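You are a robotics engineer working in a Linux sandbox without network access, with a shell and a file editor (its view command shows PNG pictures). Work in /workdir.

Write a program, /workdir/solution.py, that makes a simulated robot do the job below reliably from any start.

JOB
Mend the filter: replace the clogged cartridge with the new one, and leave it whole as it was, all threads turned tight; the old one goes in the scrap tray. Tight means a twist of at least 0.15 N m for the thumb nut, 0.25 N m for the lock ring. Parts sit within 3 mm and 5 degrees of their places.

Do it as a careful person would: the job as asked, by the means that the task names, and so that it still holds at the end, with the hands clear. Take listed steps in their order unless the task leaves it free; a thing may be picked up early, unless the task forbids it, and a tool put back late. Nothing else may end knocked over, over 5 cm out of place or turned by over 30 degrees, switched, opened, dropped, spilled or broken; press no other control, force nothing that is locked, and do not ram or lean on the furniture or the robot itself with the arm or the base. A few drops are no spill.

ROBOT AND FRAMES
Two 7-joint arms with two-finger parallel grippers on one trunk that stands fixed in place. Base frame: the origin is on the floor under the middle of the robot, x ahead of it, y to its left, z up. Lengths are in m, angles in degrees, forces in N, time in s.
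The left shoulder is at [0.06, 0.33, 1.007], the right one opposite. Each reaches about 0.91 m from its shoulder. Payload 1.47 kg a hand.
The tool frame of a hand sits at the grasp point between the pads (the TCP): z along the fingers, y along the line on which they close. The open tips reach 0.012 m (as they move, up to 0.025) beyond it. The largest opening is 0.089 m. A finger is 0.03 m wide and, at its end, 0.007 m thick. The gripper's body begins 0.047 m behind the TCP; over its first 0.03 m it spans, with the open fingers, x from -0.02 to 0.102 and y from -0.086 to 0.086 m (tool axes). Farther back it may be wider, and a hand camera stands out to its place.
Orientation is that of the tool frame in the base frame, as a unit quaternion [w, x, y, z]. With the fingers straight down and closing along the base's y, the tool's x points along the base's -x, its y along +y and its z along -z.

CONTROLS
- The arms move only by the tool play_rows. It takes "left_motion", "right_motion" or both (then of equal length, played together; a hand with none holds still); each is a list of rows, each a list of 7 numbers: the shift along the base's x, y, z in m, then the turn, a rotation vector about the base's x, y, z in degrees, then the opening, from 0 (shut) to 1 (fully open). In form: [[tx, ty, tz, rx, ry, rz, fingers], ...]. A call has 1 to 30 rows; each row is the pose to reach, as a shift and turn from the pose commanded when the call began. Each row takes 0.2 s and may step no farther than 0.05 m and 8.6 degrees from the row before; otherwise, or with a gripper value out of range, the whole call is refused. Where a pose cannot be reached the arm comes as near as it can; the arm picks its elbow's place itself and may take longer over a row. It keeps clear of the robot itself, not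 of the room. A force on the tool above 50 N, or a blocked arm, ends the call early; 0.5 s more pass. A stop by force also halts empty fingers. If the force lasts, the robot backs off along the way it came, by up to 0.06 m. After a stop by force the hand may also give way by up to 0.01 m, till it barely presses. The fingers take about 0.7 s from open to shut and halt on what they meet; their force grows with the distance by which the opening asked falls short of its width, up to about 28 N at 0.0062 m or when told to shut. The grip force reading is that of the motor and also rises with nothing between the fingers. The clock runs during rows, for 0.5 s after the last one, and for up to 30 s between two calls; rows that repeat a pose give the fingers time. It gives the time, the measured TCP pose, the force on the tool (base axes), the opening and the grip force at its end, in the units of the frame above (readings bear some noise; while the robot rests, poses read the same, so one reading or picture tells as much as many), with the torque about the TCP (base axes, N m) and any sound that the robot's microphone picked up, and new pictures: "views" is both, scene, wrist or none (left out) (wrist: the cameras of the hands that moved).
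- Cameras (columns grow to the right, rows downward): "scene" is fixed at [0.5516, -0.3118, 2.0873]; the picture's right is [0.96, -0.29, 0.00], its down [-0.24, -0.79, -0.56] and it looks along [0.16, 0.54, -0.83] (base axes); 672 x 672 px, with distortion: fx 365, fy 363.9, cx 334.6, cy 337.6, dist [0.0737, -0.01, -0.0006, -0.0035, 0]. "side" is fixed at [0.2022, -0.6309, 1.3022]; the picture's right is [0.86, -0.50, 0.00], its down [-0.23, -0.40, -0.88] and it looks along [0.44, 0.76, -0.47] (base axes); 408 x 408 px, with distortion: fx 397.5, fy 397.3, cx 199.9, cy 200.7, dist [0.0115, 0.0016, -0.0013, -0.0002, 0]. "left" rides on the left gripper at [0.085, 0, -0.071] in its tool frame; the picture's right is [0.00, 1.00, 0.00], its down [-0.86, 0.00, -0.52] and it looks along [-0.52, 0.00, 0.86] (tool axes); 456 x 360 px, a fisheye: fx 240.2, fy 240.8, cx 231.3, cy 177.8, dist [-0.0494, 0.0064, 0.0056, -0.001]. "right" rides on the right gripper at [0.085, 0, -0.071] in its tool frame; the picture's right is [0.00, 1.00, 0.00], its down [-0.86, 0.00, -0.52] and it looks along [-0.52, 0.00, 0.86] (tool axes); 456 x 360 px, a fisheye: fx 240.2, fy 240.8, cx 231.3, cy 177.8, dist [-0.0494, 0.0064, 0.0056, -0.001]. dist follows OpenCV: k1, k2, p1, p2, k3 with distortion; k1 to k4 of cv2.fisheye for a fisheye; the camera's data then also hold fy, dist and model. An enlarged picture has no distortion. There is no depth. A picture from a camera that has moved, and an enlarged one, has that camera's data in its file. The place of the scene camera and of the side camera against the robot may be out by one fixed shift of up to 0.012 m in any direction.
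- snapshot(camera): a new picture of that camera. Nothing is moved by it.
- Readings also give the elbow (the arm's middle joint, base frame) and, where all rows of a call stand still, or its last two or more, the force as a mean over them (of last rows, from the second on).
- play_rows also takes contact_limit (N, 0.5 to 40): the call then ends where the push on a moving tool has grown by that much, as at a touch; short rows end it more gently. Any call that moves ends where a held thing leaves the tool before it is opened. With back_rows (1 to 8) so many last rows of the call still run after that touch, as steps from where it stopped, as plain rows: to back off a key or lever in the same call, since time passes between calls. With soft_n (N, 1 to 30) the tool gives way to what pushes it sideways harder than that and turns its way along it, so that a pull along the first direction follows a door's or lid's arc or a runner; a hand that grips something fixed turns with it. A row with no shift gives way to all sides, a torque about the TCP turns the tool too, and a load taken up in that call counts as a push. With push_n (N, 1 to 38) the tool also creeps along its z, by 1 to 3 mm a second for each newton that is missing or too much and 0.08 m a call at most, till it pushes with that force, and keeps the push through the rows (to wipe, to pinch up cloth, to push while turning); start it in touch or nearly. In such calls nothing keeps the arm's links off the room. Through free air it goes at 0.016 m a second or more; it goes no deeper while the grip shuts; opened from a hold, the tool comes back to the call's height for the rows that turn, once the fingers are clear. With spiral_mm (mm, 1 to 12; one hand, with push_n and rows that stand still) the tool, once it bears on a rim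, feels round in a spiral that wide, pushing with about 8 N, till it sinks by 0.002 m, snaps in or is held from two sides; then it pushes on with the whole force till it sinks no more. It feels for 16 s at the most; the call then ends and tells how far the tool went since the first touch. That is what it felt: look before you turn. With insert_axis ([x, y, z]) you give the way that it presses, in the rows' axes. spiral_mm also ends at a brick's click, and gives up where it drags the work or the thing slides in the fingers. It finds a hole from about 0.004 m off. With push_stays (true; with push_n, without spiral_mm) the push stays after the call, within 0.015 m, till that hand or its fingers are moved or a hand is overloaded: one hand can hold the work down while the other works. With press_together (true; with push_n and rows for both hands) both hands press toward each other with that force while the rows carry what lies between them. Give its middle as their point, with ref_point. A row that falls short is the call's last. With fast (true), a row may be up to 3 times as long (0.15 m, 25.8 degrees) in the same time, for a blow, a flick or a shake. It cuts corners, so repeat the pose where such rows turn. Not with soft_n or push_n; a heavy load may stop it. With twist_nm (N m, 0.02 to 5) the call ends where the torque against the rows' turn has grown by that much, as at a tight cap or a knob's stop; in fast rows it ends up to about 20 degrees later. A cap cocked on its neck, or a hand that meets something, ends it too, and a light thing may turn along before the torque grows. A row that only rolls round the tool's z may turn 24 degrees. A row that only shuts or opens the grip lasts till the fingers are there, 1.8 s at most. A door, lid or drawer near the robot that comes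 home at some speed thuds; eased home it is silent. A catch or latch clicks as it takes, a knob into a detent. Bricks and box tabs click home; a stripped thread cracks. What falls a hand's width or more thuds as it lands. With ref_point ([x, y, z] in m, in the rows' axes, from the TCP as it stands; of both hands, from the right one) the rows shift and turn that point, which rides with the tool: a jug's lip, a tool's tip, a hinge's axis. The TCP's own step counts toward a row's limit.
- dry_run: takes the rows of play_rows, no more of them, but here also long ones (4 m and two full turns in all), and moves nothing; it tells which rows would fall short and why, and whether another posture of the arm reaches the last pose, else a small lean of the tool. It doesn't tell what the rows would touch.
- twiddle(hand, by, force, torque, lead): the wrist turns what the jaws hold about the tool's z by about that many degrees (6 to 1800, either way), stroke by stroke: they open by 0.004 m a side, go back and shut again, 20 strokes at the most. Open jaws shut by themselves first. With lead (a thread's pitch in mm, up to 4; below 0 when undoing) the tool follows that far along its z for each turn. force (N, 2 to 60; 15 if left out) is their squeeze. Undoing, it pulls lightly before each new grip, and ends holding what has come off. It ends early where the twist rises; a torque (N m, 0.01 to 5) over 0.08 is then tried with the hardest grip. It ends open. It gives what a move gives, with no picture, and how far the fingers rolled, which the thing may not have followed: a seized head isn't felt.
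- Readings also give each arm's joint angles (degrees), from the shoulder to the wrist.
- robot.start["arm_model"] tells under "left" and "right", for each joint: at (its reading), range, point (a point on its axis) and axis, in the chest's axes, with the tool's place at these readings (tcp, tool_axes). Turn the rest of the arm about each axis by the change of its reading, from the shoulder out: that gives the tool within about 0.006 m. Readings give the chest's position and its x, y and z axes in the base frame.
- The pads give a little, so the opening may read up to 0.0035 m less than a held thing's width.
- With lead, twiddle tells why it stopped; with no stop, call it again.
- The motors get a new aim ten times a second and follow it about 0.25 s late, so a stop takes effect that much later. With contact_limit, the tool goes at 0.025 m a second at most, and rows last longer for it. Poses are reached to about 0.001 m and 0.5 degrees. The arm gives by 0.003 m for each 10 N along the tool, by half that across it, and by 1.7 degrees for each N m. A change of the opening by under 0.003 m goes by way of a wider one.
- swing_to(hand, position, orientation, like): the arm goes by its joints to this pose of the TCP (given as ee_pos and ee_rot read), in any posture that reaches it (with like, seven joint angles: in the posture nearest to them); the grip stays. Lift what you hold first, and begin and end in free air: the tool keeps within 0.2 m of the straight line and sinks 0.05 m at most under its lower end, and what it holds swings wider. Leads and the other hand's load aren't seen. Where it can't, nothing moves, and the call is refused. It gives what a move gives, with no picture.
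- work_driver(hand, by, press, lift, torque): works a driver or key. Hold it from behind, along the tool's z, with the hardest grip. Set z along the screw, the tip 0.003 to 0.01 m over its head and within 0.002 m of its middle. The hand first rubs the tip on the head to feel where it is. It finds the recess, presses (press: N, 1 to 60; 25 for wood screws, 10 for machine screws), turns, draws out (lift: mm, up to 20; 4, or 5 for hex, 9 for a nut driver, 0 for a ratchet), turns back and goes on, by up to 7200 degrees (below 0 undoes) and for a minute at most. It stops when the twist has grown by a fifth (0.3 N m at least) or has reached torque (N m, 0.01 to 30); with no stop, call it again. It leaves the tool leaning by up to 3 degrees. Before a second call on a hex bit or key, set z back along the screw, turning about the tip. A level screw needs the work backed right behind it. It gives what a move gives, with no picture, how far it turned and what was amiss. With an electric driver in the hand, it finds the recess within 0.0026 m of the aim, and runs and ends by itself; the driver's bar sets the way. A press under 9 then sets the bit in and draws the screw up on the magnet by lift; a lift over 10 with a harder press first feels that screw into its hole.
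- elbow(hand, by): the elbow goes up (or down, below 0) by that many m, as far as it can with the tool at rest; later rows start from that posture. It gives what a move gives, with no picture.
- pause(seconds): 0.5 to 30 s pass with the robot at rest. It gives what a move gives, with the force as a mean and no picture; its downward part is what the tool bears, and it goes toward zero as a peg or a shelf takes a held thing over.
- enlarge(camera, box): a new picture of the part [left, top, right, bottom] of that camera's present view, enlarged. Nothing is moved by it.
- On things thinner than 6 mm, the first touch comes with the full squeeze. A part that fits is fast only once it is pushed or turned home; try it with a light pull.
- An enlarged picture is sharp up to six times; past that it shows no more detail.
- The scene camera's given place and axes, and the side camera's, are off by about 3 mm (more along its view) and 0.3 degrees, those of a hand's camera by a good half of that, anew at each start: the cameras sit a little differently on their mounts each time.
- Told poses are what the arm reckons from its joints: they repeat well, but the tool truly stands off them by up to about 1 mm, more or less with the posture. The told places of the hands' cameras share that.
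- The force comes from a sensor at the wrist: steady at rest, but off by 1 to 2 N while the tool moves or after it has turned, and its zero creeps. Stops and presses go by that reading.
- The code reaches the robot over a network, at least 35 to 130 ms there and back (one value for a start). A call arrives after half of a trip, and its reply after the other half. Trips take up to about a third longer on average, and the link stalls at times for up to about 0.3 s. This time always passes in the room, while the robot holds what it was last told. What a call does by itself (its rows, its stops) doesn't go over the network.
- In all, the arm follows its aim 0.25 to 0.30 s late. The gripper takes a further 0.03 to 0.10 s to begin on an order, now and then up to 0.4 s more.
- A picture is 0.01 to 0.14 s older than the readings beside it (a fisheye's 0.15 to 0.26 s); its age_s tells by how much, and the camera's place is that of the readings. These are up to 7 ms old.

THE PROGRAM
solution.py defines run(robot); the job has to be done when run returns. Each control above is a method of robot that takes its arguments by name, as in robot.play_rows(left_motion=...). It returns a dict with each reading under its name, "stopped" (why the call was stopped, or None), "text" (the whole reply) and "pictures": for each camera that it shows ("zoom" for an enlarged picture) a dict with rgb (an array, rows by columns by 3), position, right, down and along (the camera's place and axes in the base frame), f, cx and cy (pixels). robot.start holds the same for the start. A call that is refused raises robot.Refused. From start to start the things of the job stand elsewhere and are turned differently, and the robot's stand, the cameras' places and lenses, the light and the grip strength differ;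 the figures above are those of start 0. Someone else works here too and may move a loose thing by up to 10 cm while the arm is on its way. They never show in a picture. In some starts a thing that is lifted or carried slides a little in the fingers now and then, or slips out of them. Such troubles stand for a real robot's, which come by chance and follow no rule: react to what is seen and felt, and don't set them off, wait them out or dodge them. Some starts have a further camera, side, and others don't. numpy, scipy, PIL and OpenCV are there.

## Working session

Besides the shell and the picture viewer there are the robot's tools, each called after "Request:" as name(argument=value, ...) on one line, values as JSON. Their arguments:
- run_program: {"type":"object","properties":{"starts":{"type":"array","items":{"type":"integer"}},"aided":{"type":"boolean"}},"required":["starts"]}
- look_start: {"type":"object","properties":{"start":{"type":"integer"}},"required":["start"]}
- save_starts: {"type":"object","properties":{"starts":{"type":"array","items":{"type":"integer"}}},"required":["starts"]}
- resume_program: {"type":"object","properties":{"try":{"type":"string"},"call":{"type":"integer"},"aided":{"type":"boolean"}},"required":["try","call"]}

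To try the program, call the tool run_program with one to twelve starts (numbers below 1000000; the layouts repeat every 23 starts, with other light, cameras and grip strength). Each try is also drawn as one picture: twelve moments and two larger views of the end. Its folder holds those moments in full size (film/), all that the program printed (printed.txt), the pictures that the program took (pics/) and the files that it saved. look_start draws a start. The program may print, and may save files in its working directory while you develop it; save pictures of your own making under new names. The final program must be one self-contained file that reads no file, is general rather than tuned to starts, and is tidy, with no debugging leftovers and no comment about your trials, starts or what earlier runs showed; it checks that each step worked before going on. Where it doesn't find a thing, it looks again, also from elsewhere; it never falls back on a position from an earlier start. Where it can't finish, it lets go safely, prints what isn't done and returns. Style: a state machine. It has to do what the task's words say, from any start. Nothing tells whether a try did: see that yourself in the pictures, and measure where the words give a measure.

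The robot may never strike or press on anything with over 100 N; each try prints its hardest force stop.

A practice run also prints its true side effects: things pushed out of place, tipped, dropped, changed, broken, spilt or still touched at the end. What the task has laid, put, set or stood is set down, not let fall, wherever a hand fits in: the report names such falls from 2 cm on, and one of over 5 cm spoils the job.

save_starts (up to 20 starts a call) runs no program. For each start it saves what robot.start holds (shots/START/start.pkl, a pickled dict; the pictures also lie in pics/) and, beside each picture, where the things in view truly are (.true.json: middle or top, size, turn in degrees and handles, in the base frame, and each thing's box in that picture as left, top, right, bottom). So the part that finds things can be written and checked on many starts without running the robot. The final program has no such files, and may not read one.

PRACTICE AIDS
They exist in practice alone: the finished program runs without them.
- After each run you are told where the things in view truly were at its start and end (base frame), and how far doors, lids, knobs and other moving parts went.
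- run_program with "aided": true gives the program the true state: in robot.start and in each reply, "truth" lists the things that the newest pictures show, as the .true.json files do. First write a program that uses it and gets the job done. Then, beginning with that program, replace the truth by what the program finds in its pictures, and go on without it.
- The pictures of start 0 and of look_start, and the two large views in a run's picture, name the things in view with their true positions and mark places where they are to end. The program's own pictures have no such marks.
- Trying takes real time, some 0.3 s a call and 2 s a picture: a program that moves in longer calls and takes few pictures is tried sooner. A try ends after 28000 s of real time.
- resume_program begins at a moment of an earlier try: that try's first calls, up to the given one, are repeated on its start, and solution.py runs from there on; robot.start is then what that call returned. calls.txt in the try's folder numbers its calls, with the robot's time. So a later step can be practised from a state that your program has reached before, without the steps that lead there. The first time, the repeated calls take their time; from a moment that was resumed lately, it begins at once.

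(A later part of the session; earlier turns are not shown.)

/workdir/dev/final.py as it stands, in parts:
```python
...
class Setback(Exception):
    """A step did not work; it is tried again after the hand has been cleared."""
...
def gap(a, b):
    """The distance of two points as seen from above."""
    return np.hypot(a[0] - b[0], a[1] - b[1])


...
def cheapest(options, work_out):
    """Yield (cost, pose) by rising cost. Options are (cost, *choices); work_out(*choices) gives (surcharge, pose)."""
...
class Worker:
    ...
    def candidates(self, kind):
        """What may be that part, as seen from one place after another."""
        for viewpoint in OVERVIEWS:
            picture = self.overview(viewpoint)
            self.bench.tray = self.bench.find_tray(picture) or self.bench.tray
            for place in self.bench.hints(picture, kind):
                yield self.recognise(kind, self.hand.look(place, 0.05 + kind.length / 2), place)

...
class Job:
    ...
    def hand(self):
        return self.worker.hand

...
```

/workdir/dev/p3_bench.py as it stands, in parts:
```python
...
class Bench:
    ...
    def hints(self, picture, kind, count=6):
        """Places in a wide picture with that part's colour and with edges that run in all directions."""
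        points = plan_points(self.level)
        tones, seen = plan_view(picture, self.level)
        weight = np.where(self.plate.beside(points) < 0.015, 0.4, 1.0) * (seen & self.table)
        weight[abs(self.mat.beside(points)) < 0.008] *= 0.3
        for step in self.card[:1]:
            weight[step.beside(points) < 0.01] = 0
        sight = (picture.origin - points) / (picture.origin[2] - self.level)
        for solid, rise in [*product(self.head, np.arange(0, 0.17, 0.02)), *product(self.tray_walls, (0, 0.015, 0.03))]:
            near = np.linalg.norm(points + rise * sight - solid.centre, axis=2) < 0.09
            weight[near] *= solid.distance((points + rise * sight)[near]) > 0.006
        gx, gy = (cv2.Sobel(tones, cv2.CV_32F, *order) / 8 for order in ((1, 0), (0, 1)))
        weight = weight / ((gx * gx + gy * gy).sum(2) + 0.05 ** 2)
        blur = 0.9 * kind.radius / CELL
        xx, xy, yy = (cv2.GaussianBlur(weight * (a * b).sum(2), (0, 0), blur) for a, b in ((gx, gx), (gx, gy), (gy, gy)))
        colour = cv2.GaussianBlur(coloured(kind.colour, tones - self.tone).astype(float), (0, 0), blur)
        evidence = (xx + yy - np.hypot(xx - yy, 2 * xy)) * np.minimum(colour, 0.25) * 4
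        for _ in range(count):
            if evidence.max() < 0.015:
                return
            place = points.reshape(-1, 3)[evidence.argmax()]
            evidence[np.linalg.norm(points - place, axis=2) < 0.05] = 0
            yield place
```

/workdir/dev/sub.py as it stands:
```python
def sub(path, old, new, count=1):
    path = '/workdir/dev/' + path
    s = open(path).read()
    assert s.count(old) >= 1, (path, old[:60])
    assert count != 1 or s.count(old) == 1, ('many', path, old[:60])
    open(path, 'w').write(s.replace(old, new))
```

```bash
cd /workdir && cat dev/p5_work.py
```

```text
# ---------------------------------------------------------------------------------------------
# Finding, taking and setting down parts
# ---------------------------------------------------------------------------------------------

OVERVIEWS = [(0.53, 0.18, 1.12), (0.58, 0.42, 1.12), (0.56, -0.05, 1.12), (0.42, 0.18, 1.16)]
REST = (0.30, 0.42, 1.15)
OVER_HAND = (15, -20, 0, 100, 0, 50, 15)
FROM_THE_SIDE = (82, 101, -67, 138, 18, -59, 88)
ALOFT = 1.03
RING_HANG = 0.0105
DETOUR = 5.0


def clear_opening(kind):
    return 2 * kind.radius + (0.016 if kind in (NUT, DISC) else 0.02)


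def opening_for(load):
    """The opening that goes round a part, given in tool axes; it is wider if the part lies askew."""
    return round(min(FULLY_OPEN, clear_opening(load.kind) + 0.05 * abs(load.axis[1])), 3)


def fits_rod(load, pitch):
    """Whether a part held that way can go on to the rod without another grip."""
    if load.axis @ Pose(UP, 0.0, pitch).axes[2] < 0.99:
        return False
    return abs(pitch - 90) < 3 and abs(load.centre[0]) < 0.004 if load.kind.flat else 35 < pitch < 78


def righting(load):
    """The best way to set a load down: the quarter turns that it then is from upright, the pitch, and the load."""
    options = []
    for way, quarters in product(load.ways, (0, 1, -1, 2)):
        exact = wrap(np.degrees(np.arctan2(-way.axis[2], way.axis[0])) + 90 * quarters)
        if 15 < exact < 132:
            options.append((abs(quarters), np.clip(exact, 27.0, 120.0), way))
    return min(options, key=lambda option: option[0])


def cheapest(options, work_out):
    """Yield (cost, pose) by rising cost. Options are (cost, *choices); work_out(*choices) gives (surcharge, pose)."""
    heap = [(cost, index, None) for index, (cost, *_) in enumerate(options)]
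    heapify(heap)
    while heap and heap[0][0] < np.inf:
        cost, index, pose = heappop(heap)
        if pose:
            yield cost, pose
        else:
            surcharge, pose = work_out(*options[index][1:])
            heappush(heap, (cost + surcharge, index, pose))


class Worker:
    """The skills of one hand at the bench."""

    def __init__(self, hand):
        self.hand, self.bench = hand, None
        self.failed_grips = []

    def room(self, pose, opening, without=None):
        """The least distance of the hand from all that stands on the bench; -1 if it is too low."""
        points = pose.place(hand_shape(opening))
        low = points[points[:, 2] < self.bench.level + 0.02]
        if (low[:, 2] < self.bench.support(low, 0.003) + 0.001).any():
            return -1.0
        return min(solid.distance(points[points[:, 2] < solid.top + 0.03]).min(initial=1.0)
                   for solid in self.bench.obstacles(without))

    def over(self, pose, load=None):
        """The pose raised so that hand and load pass over the filter."""
        lowest, load = pose.place(hand_shape(0.0))[:, 2].min(), load or self.hand.load
        if load:
            part = pose.to_room(load)
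            lowest = min(lowest, part.centre[2] - part.depth - 0.005 - RING_HANG * (part.kind is DOME))
        return pose.shifted(UP * max(0.0, self.bench.seated(DOME).top + 0.012 - lowest))

    def route(self, goal):
        """Up, across and down; or straight on, if the goal is next to the hand."""
        start = self.hand.pose
        if gap(start.position, goal.position) < 0.02 and np.abs(start.axes - goal.axes).max() < 0.2:
            return [goal]
        return [self.over(start), self.over(goal), goal]

    def awkwardness(self, pose, load):
        """The cost of a pose round a part, for being near to other things or to the end of the arm's reach."""
        spare = min(self.hand.spare_reach(pose), self.hand.spare_reach(self.over(pose, load)))
        room = self.room(pose, opening_for(load), load.kind) if spare > 0.004 else -1.0
        return 300 * max(0.0, 0.025 - room) + 30 * max(0.0, 0.03 - spare) if room > 0.003 else np.inf

    def choose(self, ranked):
        """The first of the ranked poses that the arm can go to from its present posture, or None."""
        return next((pose for _, pose in islice(ranked, 25) if self.hand.reaches(self.route(pose))), None)

    def withdraw(self):
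        """Bring the hand up and back, to where it is free to swing."""
        hand = self.hand
        if hand.pose.position[2] < ALOFT:
            clear = self.over(hand.pose)
            back = max(0.0, gap(clear.position, hand.shoulder) - 0.5) * direction(hand.outward(clear.position))
            hand.move(clear, clear.shifted(-back).at(ALOFT))

    def go_aloft(self, place):
        """Swing to a high place on the hand's own side, from which its camera looks straight down."""
        self.withdraw()
        self.hand.swing(Pose(self.hand.mirror * place, 0.0, 60.0), OVER_HAND)

    def overview(self, place=OVERVIEWS[0]):
        self.go_aloft(place)
        self.hand.set_opening(FULLY_OPEN)
        return self.hand.snapshot()

    def recognise(self, kind, picture, place):
        """The part near that place, standing or lying; its score falls if its colour or its place is wrong."""
        bench = self.bench
        axes = [UP, *(direction(heading) for heading in np.arange(0, 180, min(15, 0.8 / kind.length)))]
        guesses = [bench.resting(kind, place, axis) for axis in axes]
        guesses = [replace(guess, centre=picture.behind(place, guess.centre[2])) for guess in guesses]
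        part = locate(guesses, picture, 0.02 + kind.length / 3)
        if part.lying:
            part = max(part, part.flipped(), key=lambda way: bench.colour_share(way, picture))
        part.centre = picture.behind(part.centre, bench.support(part.centre, 0.004) + part.depth)
        possible = picture.shows(part.centre) and bench.clearance(part) > -0.8 * kind.radius
        return replace(part, score=possible * part.score * min(1.0, bench.colour_share(part, picture) / 0.4))

    def candidates(self, kind):
        """What may be that part, as seen from one place after another."""
        for viewpoint in OVERVIEWS:
            picture = self.overview(viewpoint)
            self.bench.tray = self.bench.find_tray(picture) or self.bench.tray
            for place in self.bench.hints(picture, kind):
                yield self.recognise(kind, self.hand.look(place, 0.05 + kind.length / 2), place)

    def search(self, kind):
        """Look over the bench till the part is seen beyond doubt, or else take the best of all that was seen."""
        self.bench.parts.pop(kind, None)
        likely = []
        for part in self.candidates(kind):
            likely += [part] * bool(part.score > 0.3)
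            if part.score > 0.52:
                break
        if not likely:
            raise Setback(f"the {kind.name} is nowhere to be seen")
        self.bench.parts[kind] = max(likely, key=lambda part: part.score)
        return self.bench.parts[kind]

    def sight(self, part):
        """Look closely at a part and note where it is. Gives None, and forgets it, if it is not there."""
        mark = ring_of(part) if part.kind is DOME and part.upright else part
        picture = self.hand.look(mark.centre, mark.kind.radius + mark.kind.length / 4 + 0.025)
        found = max((locate([guess], picture, 0.015) for guess in self.bench.restings(mark, picture)),
                    key=lambda candidate: candidate.score)
        if found.score < 0.3:
            self.bench.parts.pop(part.kind, None)
            return None
        self.bench.parts[part.kind] = replace(part, centre=part.centre + found.centre - mark.centre, axis=found.axis)
        return self.bench.parts[part.kind]

    def grip_on(self, part, heading, pitch, offset=0.0):
        """The pose in which the pads meet the part, with the fingertips clear of what it rests on."""
        kind = part.kind
        upward = part.axis if kind is DOME else UP * (not part.lying)
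        pose = pose_with(np.array([offset, 0.0, PAD]), part.centre + kind.hold * upward, heading, pitch)
        tips = pose.place(hand_shape(opening_for(pose.to_tool(part))))
        tips = tips[np.argsort(tips[:, 2])[:12]]
        return pose.shifted(UP * max(0.0, (self.bench.support(tips, 0.003) + 0.0015 - tips[:, 2]).max()))

    def grips(self, part):
        """The ways to take a loose part, as (cost, pose) by rising cost.

        Best is a grip that can go on to the rod, or one that lets the part be turned nearer to upright.
        Any other grip is a detour by way of a better place.
        """
        kind, outward = part.kind, self.hand.outward(part.centre)
        if part.lying:
            swivels = {wrap(heading_of(part.axis) + turn + skew - outward): 1.5 * DETOUR * bool(skew)
                       for turn, skew in product((0, 180), (0, -30, 30))}
        else:
            swivels = dict.fromkeys(range(-135, 136, 15), 0.0)
        best_pitch = kind.pitch if part.upright else 115

        def work_out(heading, pitch, offset):
            pose = self.grip_on(part, heading, pitch, offset)
            load = pose.to_tool(part)
            on_pads = (abs(load.spine[:, 0]) < 0.013) & (load.spine[:, 2] < FINGERTIP - 0.001)
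            if on_pads.mean() * kind.length < 0.003:
                return np.inf, pose
            helps = fits_rod(load, pitch) if part.upright else righting(load)[0] < (1 if part.lying else 2)
            failures = sum(gap(pose.position, old.position) < 0.01 and np.abs(pose.axes - old.axes).max() < 0.2
                           for old in self.failed_grips)
            return self.awkwardness(pose, load) + DETOUR * (failures + (not helps)), pose

        return cheapest([(swivels[swivel] + abs(swivel) / 150 + abs(pitch - best_pitch) / 40 + 200 * abs(offset),
                          outward + swivel, pitch, offset) for swivel, pitch, offset in
                         product(swivels, (30, 40, 50, 60, 70, 90, 110, 120), (0, -0.008, 0.008) if kind.flat else (0,))],
                        work_out)

    def note_grip(self, part):
        """The part is now the hand's load; the fingers have brought it to their middle."""
        load = self.hand.pose.to_tool(part)
        self.hand.load = replace(load, centre=load.centre * [1, 0, 1], axis=unit(load.axis * [1, 0, 1]))
        self.bench.parts.pop(part.kind, None)

    def take(self, part, grip):
        """From above it, lower the open fingers round a part and shut them."""
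        hand = self.hand
        blocked = hand.feel(grip) and hand.position[2] > grip.position[2] + 0.003
        if blocked or not (hand.shut_on(part.kind) or part.lying and hand.width > 2 * part.kind.radius):
            self.bench.parts.pop(part.kind, None)
            self.failed_grips.append(grip)
            raise Setback(f"the fingers missed the {part.kind.name}")
        self.note_grip(part)

    def take_from_filter(self, part):
        hand, heading = self.hand, self.hand.outward(part.centre)
        hand.set_opening(clear_opening(part.kind))
        hand.move(*self.route(self.over(self.grip_on(part, heading, part.kind.pitch))))
        self.find_axis()
        part = replace(part, centre=at_height(self.bench.axis, part.centre[2]))
        self.take(part, self.grip_on(part, heading, part.kind.pitch))

    def take_from_bench(self, part):
        """Go to a loose part, and take it if a close look shows it where it was thought to be."""
        hand, grip = self.hand, self.choose(self.grips(part))
        if grip is None:
            self.search(part.kind)
            raise Setback(f"the {part.kind.name} cannot be reached")
        load = grip.to_tool(part)
        hand.set_opening(opening_for(load))
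        hand.move(*self.route(grip.shifted(0.055 * UP)))
        seen = self.sight(part)
        if seen and np.linalg.norm(seen.centre - part.centre) < 0.006:
            swivel = wrap(heading_of(seen.axis) - heading_of(part.axis)) if part.lying else 0.0
            grip = pose_with(load.centre, seen.centre, grip.heading + swivel, grip.pitch).at(grip.position[2])
            hand.move(grip.shifted(0.055 * UP))
            self.take(seen, grip)

    def whereabouts(self, kind):
        return self.bench.parts.get(kind) or self.search(kind)

    def pick(self, kind):
        """Take a part from wherever it is."""
        for _ in range(5):
            if self.hand.load:
                return
            part = self.whereabouts(kind)
            (self.take_from_filter if self.bench.on_filter(part) else self.take_from_bench)(part)
        if not self.hand.load:
            raise Setback(f"the {kind.name} keeps eluding the hand")

    def lift(self):
        """Raise the load, at first gently, in case something holds it."""
        if self.hand.feel(self.hand.pose.shifted(0.015 * UP), force=7.0):
            part = self.bench.parts[self.hand.load.kind] = self.hand.pose.to_room(self.hand.load)
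            self.hand.release()
            raise (Stuck if self.bench.on_filter(part) else Setback)(f"the {part.kind.name} does not come free")
        self.hand.move(self.over(self.hand.pose), stride=0.025)

    def setting(self, place, swivel, pitch):
        """The pose that has the load resting at that place, or as near to resting as the fingers let it."""
        load, heading = self.hand.load, self.hand.outward(place) + swivel
        resting = self.bench.resting(load.kind, place, Pose(place, heading, pitch).axes @ load.axis)
        pose = pose_with(load.centre, resting.centre, heading, pitch)
        floor = resting.centre[2] - resting.depth
        return pose.shifted(UP * max(0.0, floor + 0.0012 - pose.place(hand_shape(0.0))[:, 2].min()))

    def settled(self, pose):
        """The load as it comes to rest when it is let go in that pose."""
        part = pose.to_room(self.hand.load)
        return self.bench.resting(part.kind, part.centre, unit(part.axis * ([1, 1, 0] if part.lying else UP)))

    def parking_places(self):
        """Free places on the mat, with their costs: best are those near the filter but clear of all things."""
        bench = self.bench
        places = plan_points(bench.level + 0.005)[::8, ::8].reshape(-1, 3)
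        places = places[(bench.mat.beside(places) < -0.035) & (bench.tray.beside(places) > 0.04)
                        & (bench.plate.beside(places) > 0.035)]
        room = np.min([solid.distance(places) for solid in bench.obstacles()], axis=0)
        plate, edge = bench.plate.beside(places), -bench.mat.beside(places)
        far = np.linalg.norm((places - self.hand.shoulder)[:, :2], axis=1) - (0.64 if self.hand.load.kind.flat else 0.7)
        shortfalls = np.maximum(0, [0.1 - room, 0.06 - edge, 0.11 - edge, 0.06 - plate, far])
        return zip([30, 30, 6, 30, 40] @ shortfalls + 3 * np.linalg.norm(places - bench.axis, axis=1), places)

    def set_down(self, pose):
        """Lower the load till it rests, let go, and look that it stayed."""
        hand, part = self.hand, self.settled(pose)
        hand.move(*self.route(pose.shifted(0.03 * UP)))
        hand.feel(pose.shifted(-0.012 * UP), force=3.0, stride=0.003)
        hand.release()
        hand.move(pose.shifted(0.055 * UP), stride=0.02)
        self.sight(part)

    def park(self):
        """Set the load down on the mat, as near to upright as the grip allows, where it is easy to take again."""
        hand = self.hand
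        _, pitch, hand.load = righting(hand.load)

        def work_out(place, swivel):
            pose = self.setting(place, swivel, pitch)
            part = self.settled(pose)
            cost = self.awkwardness(pose, hand.load) if self.bench.clearance(part) > 0.02 else np.inf
            return cost + (cost < np.inf and next(self.grips(part), [4 * DETOUR])[0]), pose

        pose = self.choose(cheapest([(cost + abs(swivel) / 150, place, swivel) for (cost, place), swivel
                                     in product(self.parking_places(), range(-120, 121, 40))], work_out))
        if pose is None:
            self.go_aloft(OVERVIEWS[0])
            raise Setback(f"no way was found to set the {hand.load.kind.name} down")
        self.set_down(pose)

    def scrap(self):
        """Set the load down in the tray, after a fresh look at where that is; failing that, on the mat."""
        hand, bench = self.hand, self.bench
        outward = hand.outward(bench.tray.centre)
        hand.move(*self.route(self.over(Pose(bench.tray.centre - 0.14 * direction(outward), outward, OLD.pitch))))
        bench.tray = bench.find_tray(hand.snapshot()) or bench.tray
        _, pitch, hand.load = righting(hand.load)

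        def work_out(short, swivel):
            pose = self.setting(bench.tray.centre - short * direction(outward), swivel, pitch)
            return self.awkwardness(pose, hand.load) / 3, pose

        pose = self.choose(cheapest([(40 * short + abs(swivel) / 150, short, swivel) for short, swivel
                                     in product((0.0, 0.012, 0.024), range(-90, 91, 15))], work_out))
        if pose is None:
            return self.park()
        self.set_down(pose)

    def find_axis(self, picture=None):
        """Note where the rod is; the filter may have crept."""
        tip = self.bench.seated(TIP)
        tip = locate([tip], picture or self.hand.look(tip.centre, 0.025), 0.005)
        if tip.score > 0.55:
            self.bench.axis = at_height(tip.centre, 0.0)

    def measure_load(self, picture, hang):
        """The load, in tool axes, as a picture shows it; the dome is told by its ring."""
        pose = self.hand.pose
        load = pose.to_room(self.hand.load)
        load.centre += self.hand.position - pose.position
        mark = ring_of(load, hang) if load.kind is DOME else load
        found = locate([mark], picture, 0.006)
        return replace(self.hand.load, centre=self.hand.load.centre + (found.centre - mark.centre) @ pose.axes,
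                       score=found.score)

    def thread_on(self, kind, insist):
        """Take a standing part and lower it over the rod till it rests. Tells whether it got there."""
        hand, bench = self.hand, self.bench
        self.pick(kind)
        if not fits_rod(hand.load, hand.pose.pitch):
            self.lift()
            return False
        picture = hand.look(hand.pose.place(hand.load.centre), kind.radius + kind.length / 4 + 0.02)
        hand.load = taken = self.measure_load(picture, 0.0)
        self.lift()
        seat, outward = bench.seated(kind), hand.outward(bench.axis)
        aside = (0.012 + (RING if kind is DOME else kind).radius) * direction(outward)
        hover = self.over(pose_with(taken.centre, seat.centre - aside, outward, hand.pose.pitch))
        hand.move(*self.route(hover))
        picture = hand.look(bench.seated(TIP).centre - aside / 2 + 0.02 * UP, 0.035 + kind.length / 4)
        self.find_axis(picture)
        held = self.measure_load(picture, RING_HANG)
        slid = np.linalg.norm(held.centre - taken.centre) > (0.002 if kind.flat else 0.003)
        if (slid or held.score < 0.5 * taken.score) and not insist:
            return False
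        return self.lower_on(pose_with(held.centre, bench.seated(kind, kind.travel).centre, outward, hand.pose.pitch))

    def lower_on(self, goal):
        """Lower the load down the rod, or raise it again if it does not come to rest at the goal.

        A nut that slides past the start of the thread has its countersunk side up.
        """
        hand = self.hand
        hand.move(goal.at(hand.pose.position[2]))
        touched = hand.feel(goal.shifted(0.012 * UP)) or hand.feel(goal.shifted(-0.005 * UP), stride=0.002)
        if hand.load.kind is NUT and not touched:
            hand.load = hand.load.flipped()
        elif hand.position[2] < goal.position[2] + 0.0035:
            return True
        hand.move(self.over(hand.pose), stride=0.02)
        return False

    def misfit(self, kind):
        """By how much a part's top on the filter is too high, felt with the fingertips astride the rod."""
        hand = self.hand
        pose = pose_with(FINGERTIP * UP, self.bench.seated(kind).point(1), hand.outward(self.bench.axis), 90.0)
        above = self.over(pose.shifted(0.02 * UP))
        hand.move(*self.route(above))
        hand.set_opening(2 * kind.bore + 0.003 if kind.bore else 0.0)
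        if not hand.feel(pose.shifted(0.005 * UP), force=3.0):
            hand.feel(pose.shifted(-0.01 * UP), force=3.0, stride=0.002)
        excess = hand.position[2] - pose.position[2] + 0.0005
        hand.move(above)
        return excess

    def is_seated(self, kind):
        """Let go and feel whether a part is in its seat. It is noted as on the filter if it is found there at all."""
        self.hand.release()
        self.hand.move(self.over(self.hand.pose), stride=0.025)
        excess = self.misfit(kind)
        if excess > -0.005:
            self.bench.parts[kind] = self.bench.seated(kind, excess)
        return abs(excess) < 0.002
```

```bash
cd /workdir && cat dev/p6_job.py
```

```text
# ---------------------------------------------------------------------------------------------
# Turning threads
# ---------------------------------------------------------------------------------------------

class Wrench:
    """The hand on a screwed part, turning it stroke by stroke between a low and a high heading."""

    kind: Kind
    whole: float      # the thread's length in degrees
    needed: float     # the twist that counts as tight, N m
    wanted: float     # the twist that is aimed at, N m
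    depth: float      # how far beyond the TCP the part is held
    speed: float      # degrees a row

    def __init__(self, worker):
        self.worker, self.hand, self.bench = worker, worker.hand, worker.bench
        self.undone = self.low = self.high = 0.0

    def part(self, turn=0.0):
        """Where the part is, or would be after a further turn."""
        return self.bench.seated(self.kind, self.kind.travel * np.clip((self.undone + turn) / self.whole, 0, 1.05))

    def pose(self, heading, turn=0.0):
        return pose_with(self.depth * UP, self.part(turn).centre + self.kind.hold * UP, heading, self.kind.pitch)

    def limit_to_reach(self):
        """Narrow the strokes to what the arm reaches from its present posture."""
        while self.high > self.low and not self.hand.reaches([self.pose(self.low - 3)]):
            self.low += 5
        while self.high > self.low and not self.hand.reaches([self.pose(self.high + 3)]):
            self.high -= 5
        if self.high - self.low < 20:
            raise Setback(f"there is no room to turn the {self.kind.name}")

    def swivel(self, heading, gripped, press=0.0, pace=1.0, **limits):
        """Turn the hand round the rod. Tells whether a limit ended it."""
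        start = self.hand.pose.heading
        turns = np.linspace(0, heading - start, int(abs(heading - start) / (pace * self.speed)) + 2)
        poses = [self.pose(start + turn, gripped * turn).shifted(-press * UP) for turn in turns]
        stopped = self.hand.play([*poses, poses[-1]], **limits)
        self.undone += gripped * (self.hand.pose.heading - start)
        return stopped

    def regrip(self, heading):
        self.hand.release()
        self.swivel(heading, gripped=False)
        if not self.hand.shut_on(self.kind):
            raise Setback(f"the fingers missed the {self.kind.name}")

    def comes_free(self):
        """Pull lightly, see whether the hand rises, and go back."""
        hand, pose, before = self.hand, self.hand.pose, self.hand.position[2]
        hand.move(pose.shifted(0.003 * UP))
        rise = hand.position[2] - before
        hand.move(pose)
        return rise > 0.0014

    def undo(self):
        """Ends with the free part in the fingers."""
        most = self.undone + 1.5 * self.whole
        while self.undone < most:
            self.regrip(self.low)
            if self.swivel(self.high, gripped=True, twist_nm=1.5):
                raise Setback(f"the {self.kind.name} does not turn")
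            if self.undone > self.whole - 30 and self.comes_free():
                return
        raise Setback(f"the {self.kind.name} does not come off")

    @property
    def twist(self):
        return self.hand.read("wrist_torque")[2]

    def snug(self):
        """Turn on in small steps, to the wanted twist or till the fingers slip. Tells whether it is tight.

        The sensor's zero creeps, so the twist is taken against its reading once the fingers have opened.
        """
        firm, slack = [], 0
        while self.hand.pose.heading > self.low - 3 and slack < 4:
            self.swivel(self.hand.pose.heading - 2, gripped=True)
            firm = [*firm, self.twist] if self.twist > 1.35 * self.needed else []
            slack = slack + 1 if self.twist < 0.4 * self.needed else 0
            if self.twist > self.wanted or len(firm) > 10:
                self.hand.release()
                return max(firm) - self.twist > 1.35 * self.needed
        return False

    def tighten(self):
        """Screw the part home; the first strokes press it on to the thread's start. Tells whether it got tight."""
        least = min(self.undone, 0.0) - 0.6 * self.whole
        while self.undone > least:
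            if self.hand.opening > 0 or self.hand.pose.heading < self.low + 10:
                self.regrip(self.high)
            press = 0.0007 if self.undone > self.whole - 300 else 0.0
            pace = 0.5 if self.undone < self.high - self.low + 40 else 1.0
            if self.swivel(self.low, True, press, pace, twist_nm=0.7 * self.needed + 0.03) and self.snug():
                return True
        return False

    @property
    def cocked(self):
        """Whether the part went tight well short of its thread's end."""
        return self.undone > 300


class NutWrench(Wrench):
    """The thumb nut is turned from above, by rolling the wrist."""

    kind, whole, needed, wanted = NUT, 2160.0, 0.15, 0.32
    depth, speed = PAD, 22.0

    def approach(self):
        hand, worker, outward = self.hand, self.worker, self.hand.outward(self.bench.axis)
        if not hand.load:
            hand.set_opening(clear_opening(NUT))
            hand.move(*worker.route(worker.over(self.pose(outward))))
            worker.find_axis()
            if hand.feel(self.pose(outward)):
                raise Setback("something is in the way of the grip on the nut")
        hand.load = None
        self.low, self.high = outward - 135, outward + 135
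        self.limit_to_reach()


class RingWrench(Wrench):
    """The lock ring is turned from the side, as the dome stands too tall for the fingers to reach down."""

    kind, whole, needed, wanted = RING, 720.0, 0.25, 0.52
    depth, speed = 0.006, 8.0

    def limit_to_free_side(self):
        """Let the strokes cover the headings at which the hand, lying low, clears the things round the filter."""
        outward = self.hand.outward(self.bench.axis)
        loose = [solid for solid in self.bench.obstacles() if not self.bench.on_filter(solid)]

        def is_free(heading):
            points = self.pose(heading).place(hand_shape(clear_opening(RING)))
            return min(solid.distance(points).min() for solid in loose) > 0.012

        runs = [list(run) for free, run in groupby(outward + np.arange(-20, 61, 5), is_free) if free]
        if not runs:
            raise Setback("there is no room beside the filter")
        self.low, *_, self.high = 2 * max(runs, key=len)

    @contextmanager
    def applied(self):
        """Bring the hand to the ring, and afterwards back to working from above."""
        hand = self.hand
        self.limit_to_free_side()
        grip = self.pose((self.low + self.high) / 2)
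        aloft = grip.shifted(-0.1 * direction(grip.heading)).at(ALOFT - 0.01)
        self.worker.withdraw()
        hand.set_opening(clear_opening(RING))
        hand.swing(aloft, FROM_THE_SIDE)
        try:
            hand.move(self.worker.over(grip), grip.shifted(0.04 * UP), stride=0.025)
            if hand.feel(grip):
                raise Setback("something is in the way of the grip on the ring")
            self.limit_to_reach()
            yield self
        finally:
            hand.release()
            hand.move(self.worker.over(hand.pose), aloft, stride=0.025)
            hand.swing(Pose(at_height(self.bench.axis - 0.06 * AHEAD, ALOFT), hand.outward(self.bench.axis), 70.0),
                       OVER_HAND)


# ---------------------------------------------------------------------------------------------
# The job
# ---------------------------------------------------------------------------------------------

class State(Enum):
    SURVEY = auto()
    CALIBRATE = auto()
    UNDO_RING = auto()
    PARK_DOME = auto()
    UNDO_NUT = auto()
    PARK_NUT = auto()
    PARK_DISC = auto()
    SCRAP_OLD = auto()
    FIT_NEW = auto()
    FIT_DISC = auto()
    FIT_NUT = auto()
    TIGHTEN_NUT = auto()
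    FIT_DOME = auto()
    TIGHTEN_RING = auto()
    CHECK = auto()
    DONE = auto()


MOST_VISITS = 16
WHEN_STUCK = {State.PARK_DOME: State.UNDO_RING, State.PARK_NUT: State.UNDO_NUT,
              State.FIT_NUT: State.TIGHTEN_NUT, State.FIT_DOME: State.TIGHTEN_RING}
GOALS = {OLD: "putting the clogged cartridge in the scrap tray", NEW: "fitting the new cartridge",
         DISC: "putting the end disc back", NUT: "tightening the thumb nut",
         DOME: "putting the dome back", RING: "tightening the lock ring"}


class Job:
    """The state machine: each state is the method of its name and gives the next state.

    The left hand does the work. The right one only fetches the clogged cartridge if that has rolled to its side.
    """

    def __init__(self, robot):
        self.robot = robot
        self.left, self.right = Worker(Hand(robot, "left")), Worker(Hand(robot, "right"))
        self.worker = self.right
        self.bench = self.nut_wrench = self.ring_wrench = None
        self.visits = Counter()
        self.finished = set()

    @property
    def hand(self):
        return self.worker.hand

    def run(self):
        state = State.SURVEY
        while state is not State.DONE and self.visits[state] < MOST_VISITS:
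            self.visits[state] += 1
            try:
                if not self.hand.load:
                    self.hand_over(self.left)
                state = getattr(self, state.name.lower())()
            except (Setback, self.robot.Refused) as setback:
                print(f"{state.name}: {setback}")
                self.attempt(self.clear_hand)
                if isinstance(setback, Stuck):
                    state = WHEN_STUCK.get(state, state)
        if state is State.DONE:
            print("The filter is mended.")
        else:
            self.attempt(self.let_go)
            missing = [words for kind, words in GOALS.items() if kind not in self.finished]
            print(f"Gave up at {state.name}. Not done:", "; ".join(missing) or "the final check")

    def hand_over(self, worker):
        """Let that worker take over, once the other one is out of the way."""
        if worker is not self.worker:
            self.worker.go_aloft(REST)
            self.worker = worker

    def attempt(self, action):
        try:
            action()
        except (Setback, self.robot.Refused) as setback:
            print(f"While clearing the hand: {setback}")
            if self.hand.has_lost_load:
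                self.attempt(action)

    def clear_hand(self):
        """Empty the hand and bring it up clear of the work. What slipped out near the rod is felt for there."""
        hand = self.hand
        lost = hand.has_lost_load and hand.pose.to_room(hand.load)
        if lost or not hand.load:
            hand.release()
        if self.bench:
            hand.move(self.worker.over(hand.pose), stride=0.02)
        if lost and gap(lost.centre, self.bench.axis) < 0.06:
            self.worker.is_seated(lost.kind)
        if hand.load:
            self.worker.park()

    def let_go(self):
        """Lower what is still held till it rests, open the fingers and draw back."""
        if self.hand.load and not self.hand.has_lost_load:
            self.hand.feel(self.hand.pose.at(self.bench.level), force=3.0)
        self.hand.release()
        self.worker.withdraw()

    def survey(self):
        """Find the mat, the card, the tray, the filter and the new cartridge."""
        picture = self.worker.overview(OVERVIEWS[(self.visits[State.SURVEY] - 1) % len(OVERVIEWS)])
        bench = Bench(picture)
        if bench.tray is None:
            raise Setback("the tray is not in view")
        close = self.hand.look(at_height(bench.axis, bench.level + 0.1), 0.09)
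        nut = locate([bench.seated(NUT)], close, 0.045)
        if nut.score * min(1.0, bench.colour_share(nut, close) / 0.3) < 0.3:
            raise Setback("the filter was not recognised")
        bench.axis = at_height(nut.centre, 0.0)
        bench.find_plate(picture)
        self.bench = self.left.bench = self.right.bench = bench
        self.nut_wrench, self.ring_wrench = NutWrench(self.left), RingWrench(self.left)
        self.worker.search(NEW)
        return State.CALIBRATE

    def calibrate(self):
        """Feel the height of the work, and find the rod and the camera's true place from four sides."""
        hand, bench = self.hand, self.bench
        excess = self.worker.misfit(DOME)
        if abs(excess) > 0.008:
            print("The dome is not where it was seen.")
            self.worker.withdraw()
            return State.SURVEY
        bench.level += excess
        hand.set_opening(FULLY_OPEN)
        pictures, tips = [], []
        for swivel, pitch in ((0, 90), (110, 90), (-110, 90), (0, 60)):
            pose = Pose(bench.seated(DOME).point(1) + 0.035 * UP, hand.outward(bench.axis) + swivel, pitch)
            hand.move(pose, pose, turn=22.0 if pitch == hand.pose.pitch else 8.0)
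            picture = hand.look(bench.seated(NUT).centre, 0.028)
            nut = locate([bench.seated(NUT)], picture, 0.012)
            tip = locate([Part(TIP, nut.point(1), UP)], picture, 0.0016)
            if nut.score < 0.4 or tip.score < 0.6:
                raise Setback("the rod's tip was not recognised")
            pictures.append(picture)
            tips.append(tip.centre)
        bench.axis = hand.calibrate(pictures, tips)
        bench.parts.update({kind: bench.seated(kind) for kind in (DOME, NUT, DISC, OLD)})
        return State.UNDO_RING

    def undo_ring(self):
        self.finished -= {DOME, RING}
        with self.ring_wrench.applied() as wrench:
            wrench.undo()
        return State.PARK_DOME

    def take_off(self, kind):
        """One move toward having the part stand on the mat. Tells whether it does."""
        self.worker.pick(kind)
        self.worker.lift()
        self.worker.park()
        return kind in self.bench.parts and self.bench.parts[kind].upright

    def park_dome(self):
        if not self.take_off(DOME):
            return State.PARK_DOME
        return State.FIT_DOME if NUT in self.finished else State.UNDO_NUT

    def undo_nut(self):
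        self.nut_wrench.approach()
        self.nut_wrench.undo()
        self.worker.note_grip(self.nut_wrench.part())
        return State.PARK_NUT

    def park_nut(self):
        if not self.take_off(NUT):
            return State.PARK_NUT
        return State.FIT_NUT if DISC in self.finished else State.PARK_DISC

    def park_disc(self):
        return State.SCRAP_OLD if self.take_off(DISC) else State.PARK_DISC

    def is_scrapped(self):
        return self.bench.tray.beside(self.worker.whereabouts(OLD).centre) < -0.012

    def scrap_old(self):
        """A cartridge that fell into the tray is set down anew if it can be taken.

        If it is off the filter but keeps giving trouble, the filter is closed first.
        """
        visits, old = self.visits[State.SCRAP_OLD], self.bench.parts.get(OLD)
        if not self.hand.load:
            if visits > 6 and not (old and self.bench.on_filter(old)) and RING not in self.finished:
                return State.FIT_NEW
            if visits > 3 and self.is_scrapped():
                return self.after_scrapping()
            old = self.worker.whereabouts(OLD)
            if old.centre[1] < 0.02 and not self.bench.on_filter(old):
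                self.hand_over(self.right)
        self.worker.pick(OLD)
        self.worker.lift()
        self.worker.scrap()
        return self.after_scrapping() if OLD in self.bench.parts and self.is_scrapped() else State.SCRAP_OLD

    def after_scrapping(self):
        self.finished.add(OLD)
        return State.CHECK if RING in self.finished else State.FIT_NEW

    def put_on(self, kind, state):
        """One try at getting the part on to the rod; if it does not go, it is parked to be taken afresh."""
        if self.worker.thread_on(kind, insist=self.visits[state] > MOST_VISITS / 2):
            return True
        self.worker.park()
        return False

    def confirm(self, kind):
        if not self.worker.is_seated(kind):
            raise Setback(f"the {kind.name} is not in its seat")
        self.finished.add(kind)

    def fit(self, kind, state, following):
        if not self.put_on(kind, state):
            return state
        self.confirm(kind)
        return following

    def fit_new(self):
        return self.fit(NEW, State.FIT_NEW, State.FIT_DISC)

    def fit_disc(self):
        return self.fit(DISC, State.FIT_DISC, State.FIT_NUT)

    def fit_nut(self):
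        if not self.put_on(NUT, State.FIT_NUT):
            return State.FIT_NUT
        self.nut_wrench.undone = NutWrench.whole
        return State.TIGHTEN_NUT

    def tighten_nut(self):
        wrench = self.nut_wrench
        wrench.approach()
        if not wrench.tighten():
            print("The thumb nut does not get tight; it is put on anew.")
            self.worker.is_seated(NUT)
            return State.FIT_NUT
        if wrench.cocked:
            print("The thumb nut went tight too soon; it is undone again.")
            return State.UNDO_NUT
        self.confirm(NUT)
        return State.FIT_DOME

    def fit_dome(self):
        following = self.fit(DOME, State.FIT_DOME, State.TIGHTEN_RING)
        self.ring_wrench.undone = RingWrench.whole
        return following

    def tighten_ring(self):
        with self.ring_wrench.applied() as wrench:
            tight = wrench.tighten()
        if not tight:
            print("The lock ring does not get tight; the dome is put on anew.")
            return State.FIT_DOME
        if wrench.cocked:
            print("The lock ring went tight too soon; it is undone again.")
            return State.UNDO_RING
        self.finished |= {DOME, RING}
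        return State.CHECK

    def check(self):
        """Feel that the dome is down, see that the clogged cartridge is still in the tray, and draw back."""
        if abs(self.worker.misfit(DOME)) > 0.002:
            print("The dome is not in its seat; the ring is undone again.")
            return State.UNDO_RING
        self.worker.overview()
        if OLD in self.bench.parts:
            self.worker.sight(self.bench.parts[OLD])
        self.finished.discard(OLD)
        if not self.is_scrapped():
            return State.SCRAP_OLD
        self.finished.add(OLD)
        return State.DONE


def run(robot):
    Job(robot).run()
```

```bash
cd /workdir && cat dev/harness.py; cat dev/x3.py; cat dev/build.sh dev/ev.sh dev/brief.sh; nproc
```

```text
# ---- development harness (not part of the final program) ----
import pickle as _pickle, time as _time, sys as _sys, traceback as _tb
np.set_printoptions(precision=4, suppress=True, linewidth=220)
_LOG = []
_FITS = []
_COUNT = Counter()
_CFG = dict(drop=None, stop=None)
def _log(*a):
    with open('log.txt', 'a') as f: print(*a, file=f)
class _Proxy:
    def __init__(s, robot):
        s._r = robot; s.start = robot.start; s.Refused = robot.Refused; s.n = 0; s.t = 0; s.truth = {}
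    def __getattr__(s, name):
        f = getattr(s._r, name)
        def call(**k):
            fr = _sys._getframe(1); who = []
            while fr and len(who) < 7:
                if fr.f_code.co_name not in ('run', '_run', 'play', '<genexpr>', '<lambda>', 'wrapper'): who.append(fr.f_code.co_name)
                fr = fr.f_back
                if fr and fr.f_code.co_name == '_run': break
            if name == 'play_rows' and _J.hand.load and 'left_motion' in k and not {'swivel', 'set_opening', 'comes_free'} & set(who):
                key = (_CFG.get('state'), who[0], who[1]); _COUNT[key] += 1
                for d in _CFG['drop'] or []:
                    if d[:3] == key and d[3] == _COUNT[key]:
                        rows = k['left_motion']; j = max(1, int(d[4] * len(rows))); rows = [list(x) for x in rows[:j + 2]]
                        for x in rows[max(0, len(rows) - 3):]: x[6] = min(1, (_J.hand.width + 0.012) / 0.089)
                        _log('      INJECTED DROP', d); print('injected', d)
                        f(left_motion=rows); f(left_motion=[[0] * 6 + [0]]); s.n += 2
                        r = dict(f(left_motion=[[0] * 6 + [0]] * 3)); r['stopped'] = 'the held thing left the tool'; s.n += 1
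                        return r
            try: r = f(**k)
            except s.Refused as e:
                _log('REFUSED', name, e, k); raise
            s.n += 1
            tag = f"{s.n:3d} {name[:5]} {'<'.join(who[:4])}"
            if r.get('truth'):
                s.truth = {t['name']: t for t in r['truth']}
            if 'left_ee_pos' in r:
                side = 'right' if 'right_motion' in k or k.get('hand') == 'right' else 'left'
                s.t = r['t']; R = Rotation.from_quat(np.roll(r[side + '_ee_rot'], -1)).as_matrix()
                extra = [l for l in r['text'].split('\n') if not l.startswith(('left_', 'right_', 't:', 'chest', 'left joints', 'right joints'))]
                _log(f"{tag} t={r['t']} p={r[side+'_ee_pos']} h={wrap(heading_of(R[:,1])+90):.1f} a={np.degrees(np.arctan2(-R[2,2],R[2,0])):.1f} F={r[side+'_contact_force']} Tz={r[side+'_wrist_torque'][2]} w={r[side+'_gripper_width']} q={np.round(r[side+'_joint angles']).astype(int).tolist()}", *[e[:170] for e in extra])
            elif name == 'dry_run': _log(tag, r['text'][:200])
            else: _log(tag, k)
            return r
        return call
_NAMES = {'lock ring': 'lock ring', 'dome': 'filter dome', 'thumb nut': 'thumb nut', 'end disc': 'end disc', 'clogged cartridge': 'clogged cartridge', 'new cartridge': 'new cartridge', "rod's tip": 'filter head'}
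_locate = locate
def locate(guesses, picture, reach):
    t0 = _time.time(); p = _locate(guesses, picture, reach); t = _P.truth.get(_NAMES[p.kind.name])
    err = '' if not t else f"true={t['centre']} tilt {t['tilt']} err={((p.centre-t['centre'])*1000).round(1)}"
    _log(f"      FIT#{len(_FITS)} {p.kind.name} c={p.centre} tilt={np.degrees(np.arccos(np.clip(p.axis[2],-1,1))):.0f} hd={heading_of(p.axis):.0f} score={p.score:.2f} moved={1000*gap(p.centre,guesses[0].centre):.1f} {err} {_time.time()-t0:.1f}s")
    _FITS.append(dict(n=_P.n, data=picture.data, tool=picture.tool_axes, mount=_J.hand.mount.copy(), guesses=[(g.kind.name, g.centre, g.axis) for g in guesses], reach=reach, found=(p.centre, p.axis, p.score), truth=dict(_P.truth), tone=_J.bench.tone if _J.bench else None))
    return p
_calibrate = Hand.calibrate
def _cal(self, pictures, tips):
    r = _calibrate(self, pictures, tips); _log('      MOUNT', self.mount[:3]*1000, np.degrees(self.mount[3:]), 'axis', r, 'res', [((p.behind(t, t[2]) - t)*1000).round(1) for p, t in zip(pictures, tips)][:0]); return r
Hand.calibrate = _cal
_misfit = Worker.misfit
def _mis(self, kind):
    r = _misfit(self, kind); _log('      MISFIT', kind.name, round(r*1000, 1)); return r
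Worker.misfit = _mis
_ls = least_squares
def least_squares(*a, **k):
    r = _ls(*a, **k); _log('      COST', round(r.cost, 1)); return r
_snug = Wrench.snug
def _sn(self):
    r = _snug(self); _log('      SNUG', self.kind.name, r, 'undone', round(self.undone)); return r
Wrench.snug = _sn
def _wrap_state(name):
    f = getattr(Job, name)
    def wrapper(self):
        _log('=====', name, 't', _P.t, 'call', _P.n)
        _CFG['state'] = name
        if _CFG['stop'] == name: raise KeyboardInterrupt
        try: return f(self)
        except Exception as e:
            _log('!!!!!', name, type(e).__name__, e); raise
    setattr(Job, name, wrapper)
for _s in State:
    if _s is not State.DONE: _wrap_state(_s.name.lower())
def _run(robot):
    global _P, _J
    t0 = _time.time(); _P = _Proxy(robot); _J = Job(_P)
    if _CFG.get('setup'): _CFG['setup'](robot)
    try: _J.run()
    except KeyboardInterrupt: pass
    except Exception: _log(_tb.format_exc()); print(_tb.format_exc()[-600:])
    finally:
        _pickle.dump(_FITS, open('fits.pkl', 'wb'))
        print('visits', {k.name: v for k, v in _J.visits.items() if v > 1}, 'real', round(_time.time() - t0))
run = _run
import random as _random
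def _setup(robot):
    rnd = _random.Random(str(robot.start['left_ee_pos']) + str(robot.start['pictures']['left']['rgb'].sum()))
    out = [(s, 'move', 'set_down', 1, rnd.uniform(.22, .65)) for s in ('park_dome', 'park_nut', 'park_disc', 'scrap_old')] + [('scrap_old', 'move', 'scrap', 1, rnd.uniform(.2, .9))]
    back = [(s, 'move', w, 1, rnd.uniform(.3, .95)) for s in ('fit_new', 'fit_disc', 'fit_nut', 'fit_dome') for w in ('lift', 'thread_on')]
    _CFG['drop'] = rnd.sample(out, 1) + rnd.sample(back, 2)
_CFG['setup'] = _setup
#!/bin/bash
# build.sh final | dev [extra.py]
cd /workdir/dev
cat p1_base.py p2_vision.py p3_bench.py p4_hand.py p5_work.py p6_job.py > final.py
if [ "$1" = final ]; then cp final.py ../solution.py; else cat final.py harness.py $2 > ../solution.py; fi
python3 -m py_compile ../solution.py && wc -l final.py
#!/bin/bash
# ev.sh RUN from count : events only (states, setbacks, fits, takes)
tail -n +$2 /workdir/runs/$1/log.txt | grep -E "=====|!!!!!|INJECTED|FIT#|MISFIT|SNUG|shut_on|feel<take|feel<thread|stopped|fall short|REFUSED" | head -$3 | sed 's/ q=\[[^]]*\]//; s/play_ //; s/; the commanded pose.*//; s/(left hand): the force on the tool changed.*/TOUCH/; s/(left hand): the torque grew.*/TWIST/; s/, /,/g; s/ F=\[[^]]*\] Tz=[-0-9.]*//; s/ err=.*//; s/moved=[0-9.]* //; s/^ *//; s/<[a-z_]*<[a-z_]* t=[0-9.]*//' | cut -c1-150
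#!/bin/bash
# brief.sh RUN from to : compact log lines
sed -n "$2,$3p" /workdir/runs/$1/log.txt | sed 's/every row is in reach.*/OK/; s/play_ //; s/; the commanded pose.*//; s/(left hand): the force on the tool changed.*/TOUCH/; s/(left hand): the torque grew.*/TWIST/; s/{.camera.*//; s/, /,/g' | { if [ "$4" = q ]; then cat; else sed 's/ q=\[[^]]*\]//'; fi; } | cut -c1-${W:-170}
2
```

```bash
cd /workdir && cat > /tmp/ed1.py <<'EOF'
from sub import sub
sub('dev/p5_work.py', '''        self.failed_grips = []
''', '''        self.failed_grips, self.finds = [], []
''')
sub('dev/p5_work.py', '''        """Look over the bench till the part is seen beyond doubt, or else take the best of all that was seen."""
        self.bench.parts.pop(kind, None)
        likely = []
        for part in self.candidates(kind):
            likely += [part] * bool(part.score > 0.3)
            if part.score > 0.52:
                break
        if not likely:
            raise Setback(f"the {kind.name} is nowhere to be seen")
        self.bench.parts[kind] = max(likely, key=lambda part: part.score)
        return self.bench.parts[kind]
''', '''        """Look over the bench till the part is seen beyond doubt, or else take the best of all that was seen.

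        What was found at the same place before, to no avail, is trusted less each time.
        """
        self.bench.parts.pop(kind, None)
        likely = []
        for part in self.candidates(kind):
            if part.score > 0.3:
                repeats = sum(old.kind is kind and gap(old.centre, part.centre) < 0.02 for old in self.finds)
                likely.append(replace(part, score=part.score * 0.75 ** repeats))
                if likely[-1].score > 0.55:
                    break
        if not likely:
            raise Setback(f"the {kind.name} is nowhere to be seen")
        part = self.bench.parts[kind] = max(likely, key=lambda part: part.score)
        self.finds.append(part)
        return part
''')
sub('dev/p3_bench.py', '''        xx, xy, yy = (cv2.GaussianBlur(weight * (a * b).sum(2), (0, 0), blur) for a, b in ((gx, gx), (gx, gy), (gy, gy)))
''', '''        xx, xy, yy = (cv2.GaussianBlur(weight * term.sum(2), (0, 0), blur) for term in (gx * gx, gx * gy, gy * gy))
''')
sub('dev/p5_work.py', '''        return cheapest([(swivels[swivel] + abs(swivel) / 150 + abs(pitch - best_pitch) / 40 + 200 * abs(offset),
                          outward + swivel, pitch, offset) for swivel, pitch, offset in
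                         product(swivels, (30, 40, 50, 60, 70, 90, 110, 120), (0, -0.008, 0.008) if kind.flat else (0,))],
                        work_out)
''', '''        choices = product(swivels, (30, 40, 50, 60, 70, 90, 110, 120), (0, -0.008, 0.008) if kind.flat else (0,))
        return cheapest([(swivels[swivel] + abs(swivel) / 150 + abs(pitch - best_pitch) / 40 + 200 * abs(offset),
                          outward + swivel, pitch, offset) for swivel, pitch, offset in choices], work_out)
''')
sub('dev/harness.py', '''name == 'play_rows' and _J.hand.load and 'left_motion' in k and''', '''name == 'play_rows' and _J.hand.load and _J.hand.side == 'left' and''')
EOF
PYTHONPATH=dev python3 /tmp/ed1.py && dev/build.sh dev x3.py && awk 'length>120' dev/final.py; cat dev/sub.py
```

```text
def sub(path, old, new, count=1):
    path = '/workdir/dev/' + path
    s = open(path).read()
    assert s.count(old) >= 1, (path, old[:60])
    assert count != 1 or s.count(old) == 1, ('many', path, old[:60])
    open(path, 'w').write(s.replace(old, new))Traceback (most recent call last):
  File "/tmp/ed1.py", line 2, in <module>
    sub('dev/p5_work.py', '''        self.failed_grips = []
    ~~~^^^^^^^^^^^^^^^^^^^^^^^^^^^^^^^^^^^^^^^^^^^^^^^^^^^^
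    ''', '''        self.failed_grips, self.finds = [], []
    ^^^^^^^^^^^^^^^^^^^^^^^^^^^^^^^^^^^^^^^^^^^^^^^^^^^^^^
    ''')
    ^^^^
  File "/workdir/dev/sub.py", line 3, in sub
    s = open(path).read()
        ~~~~^^^^^^
FileNotFoundError: [Errno 2] No such file or directory: '/workdir/dev/dev/p5_work.py'
```

```bash
cd /workdir && sed -i "s#sub('dev/#sub('#" /tmp/ed1.py && PYTHONPATH=dev python3 /tmp/ed1.py && dev/build.sh dev x3.py && awk 'length>120' dev/final.py
```

```text
1694 final.py
```

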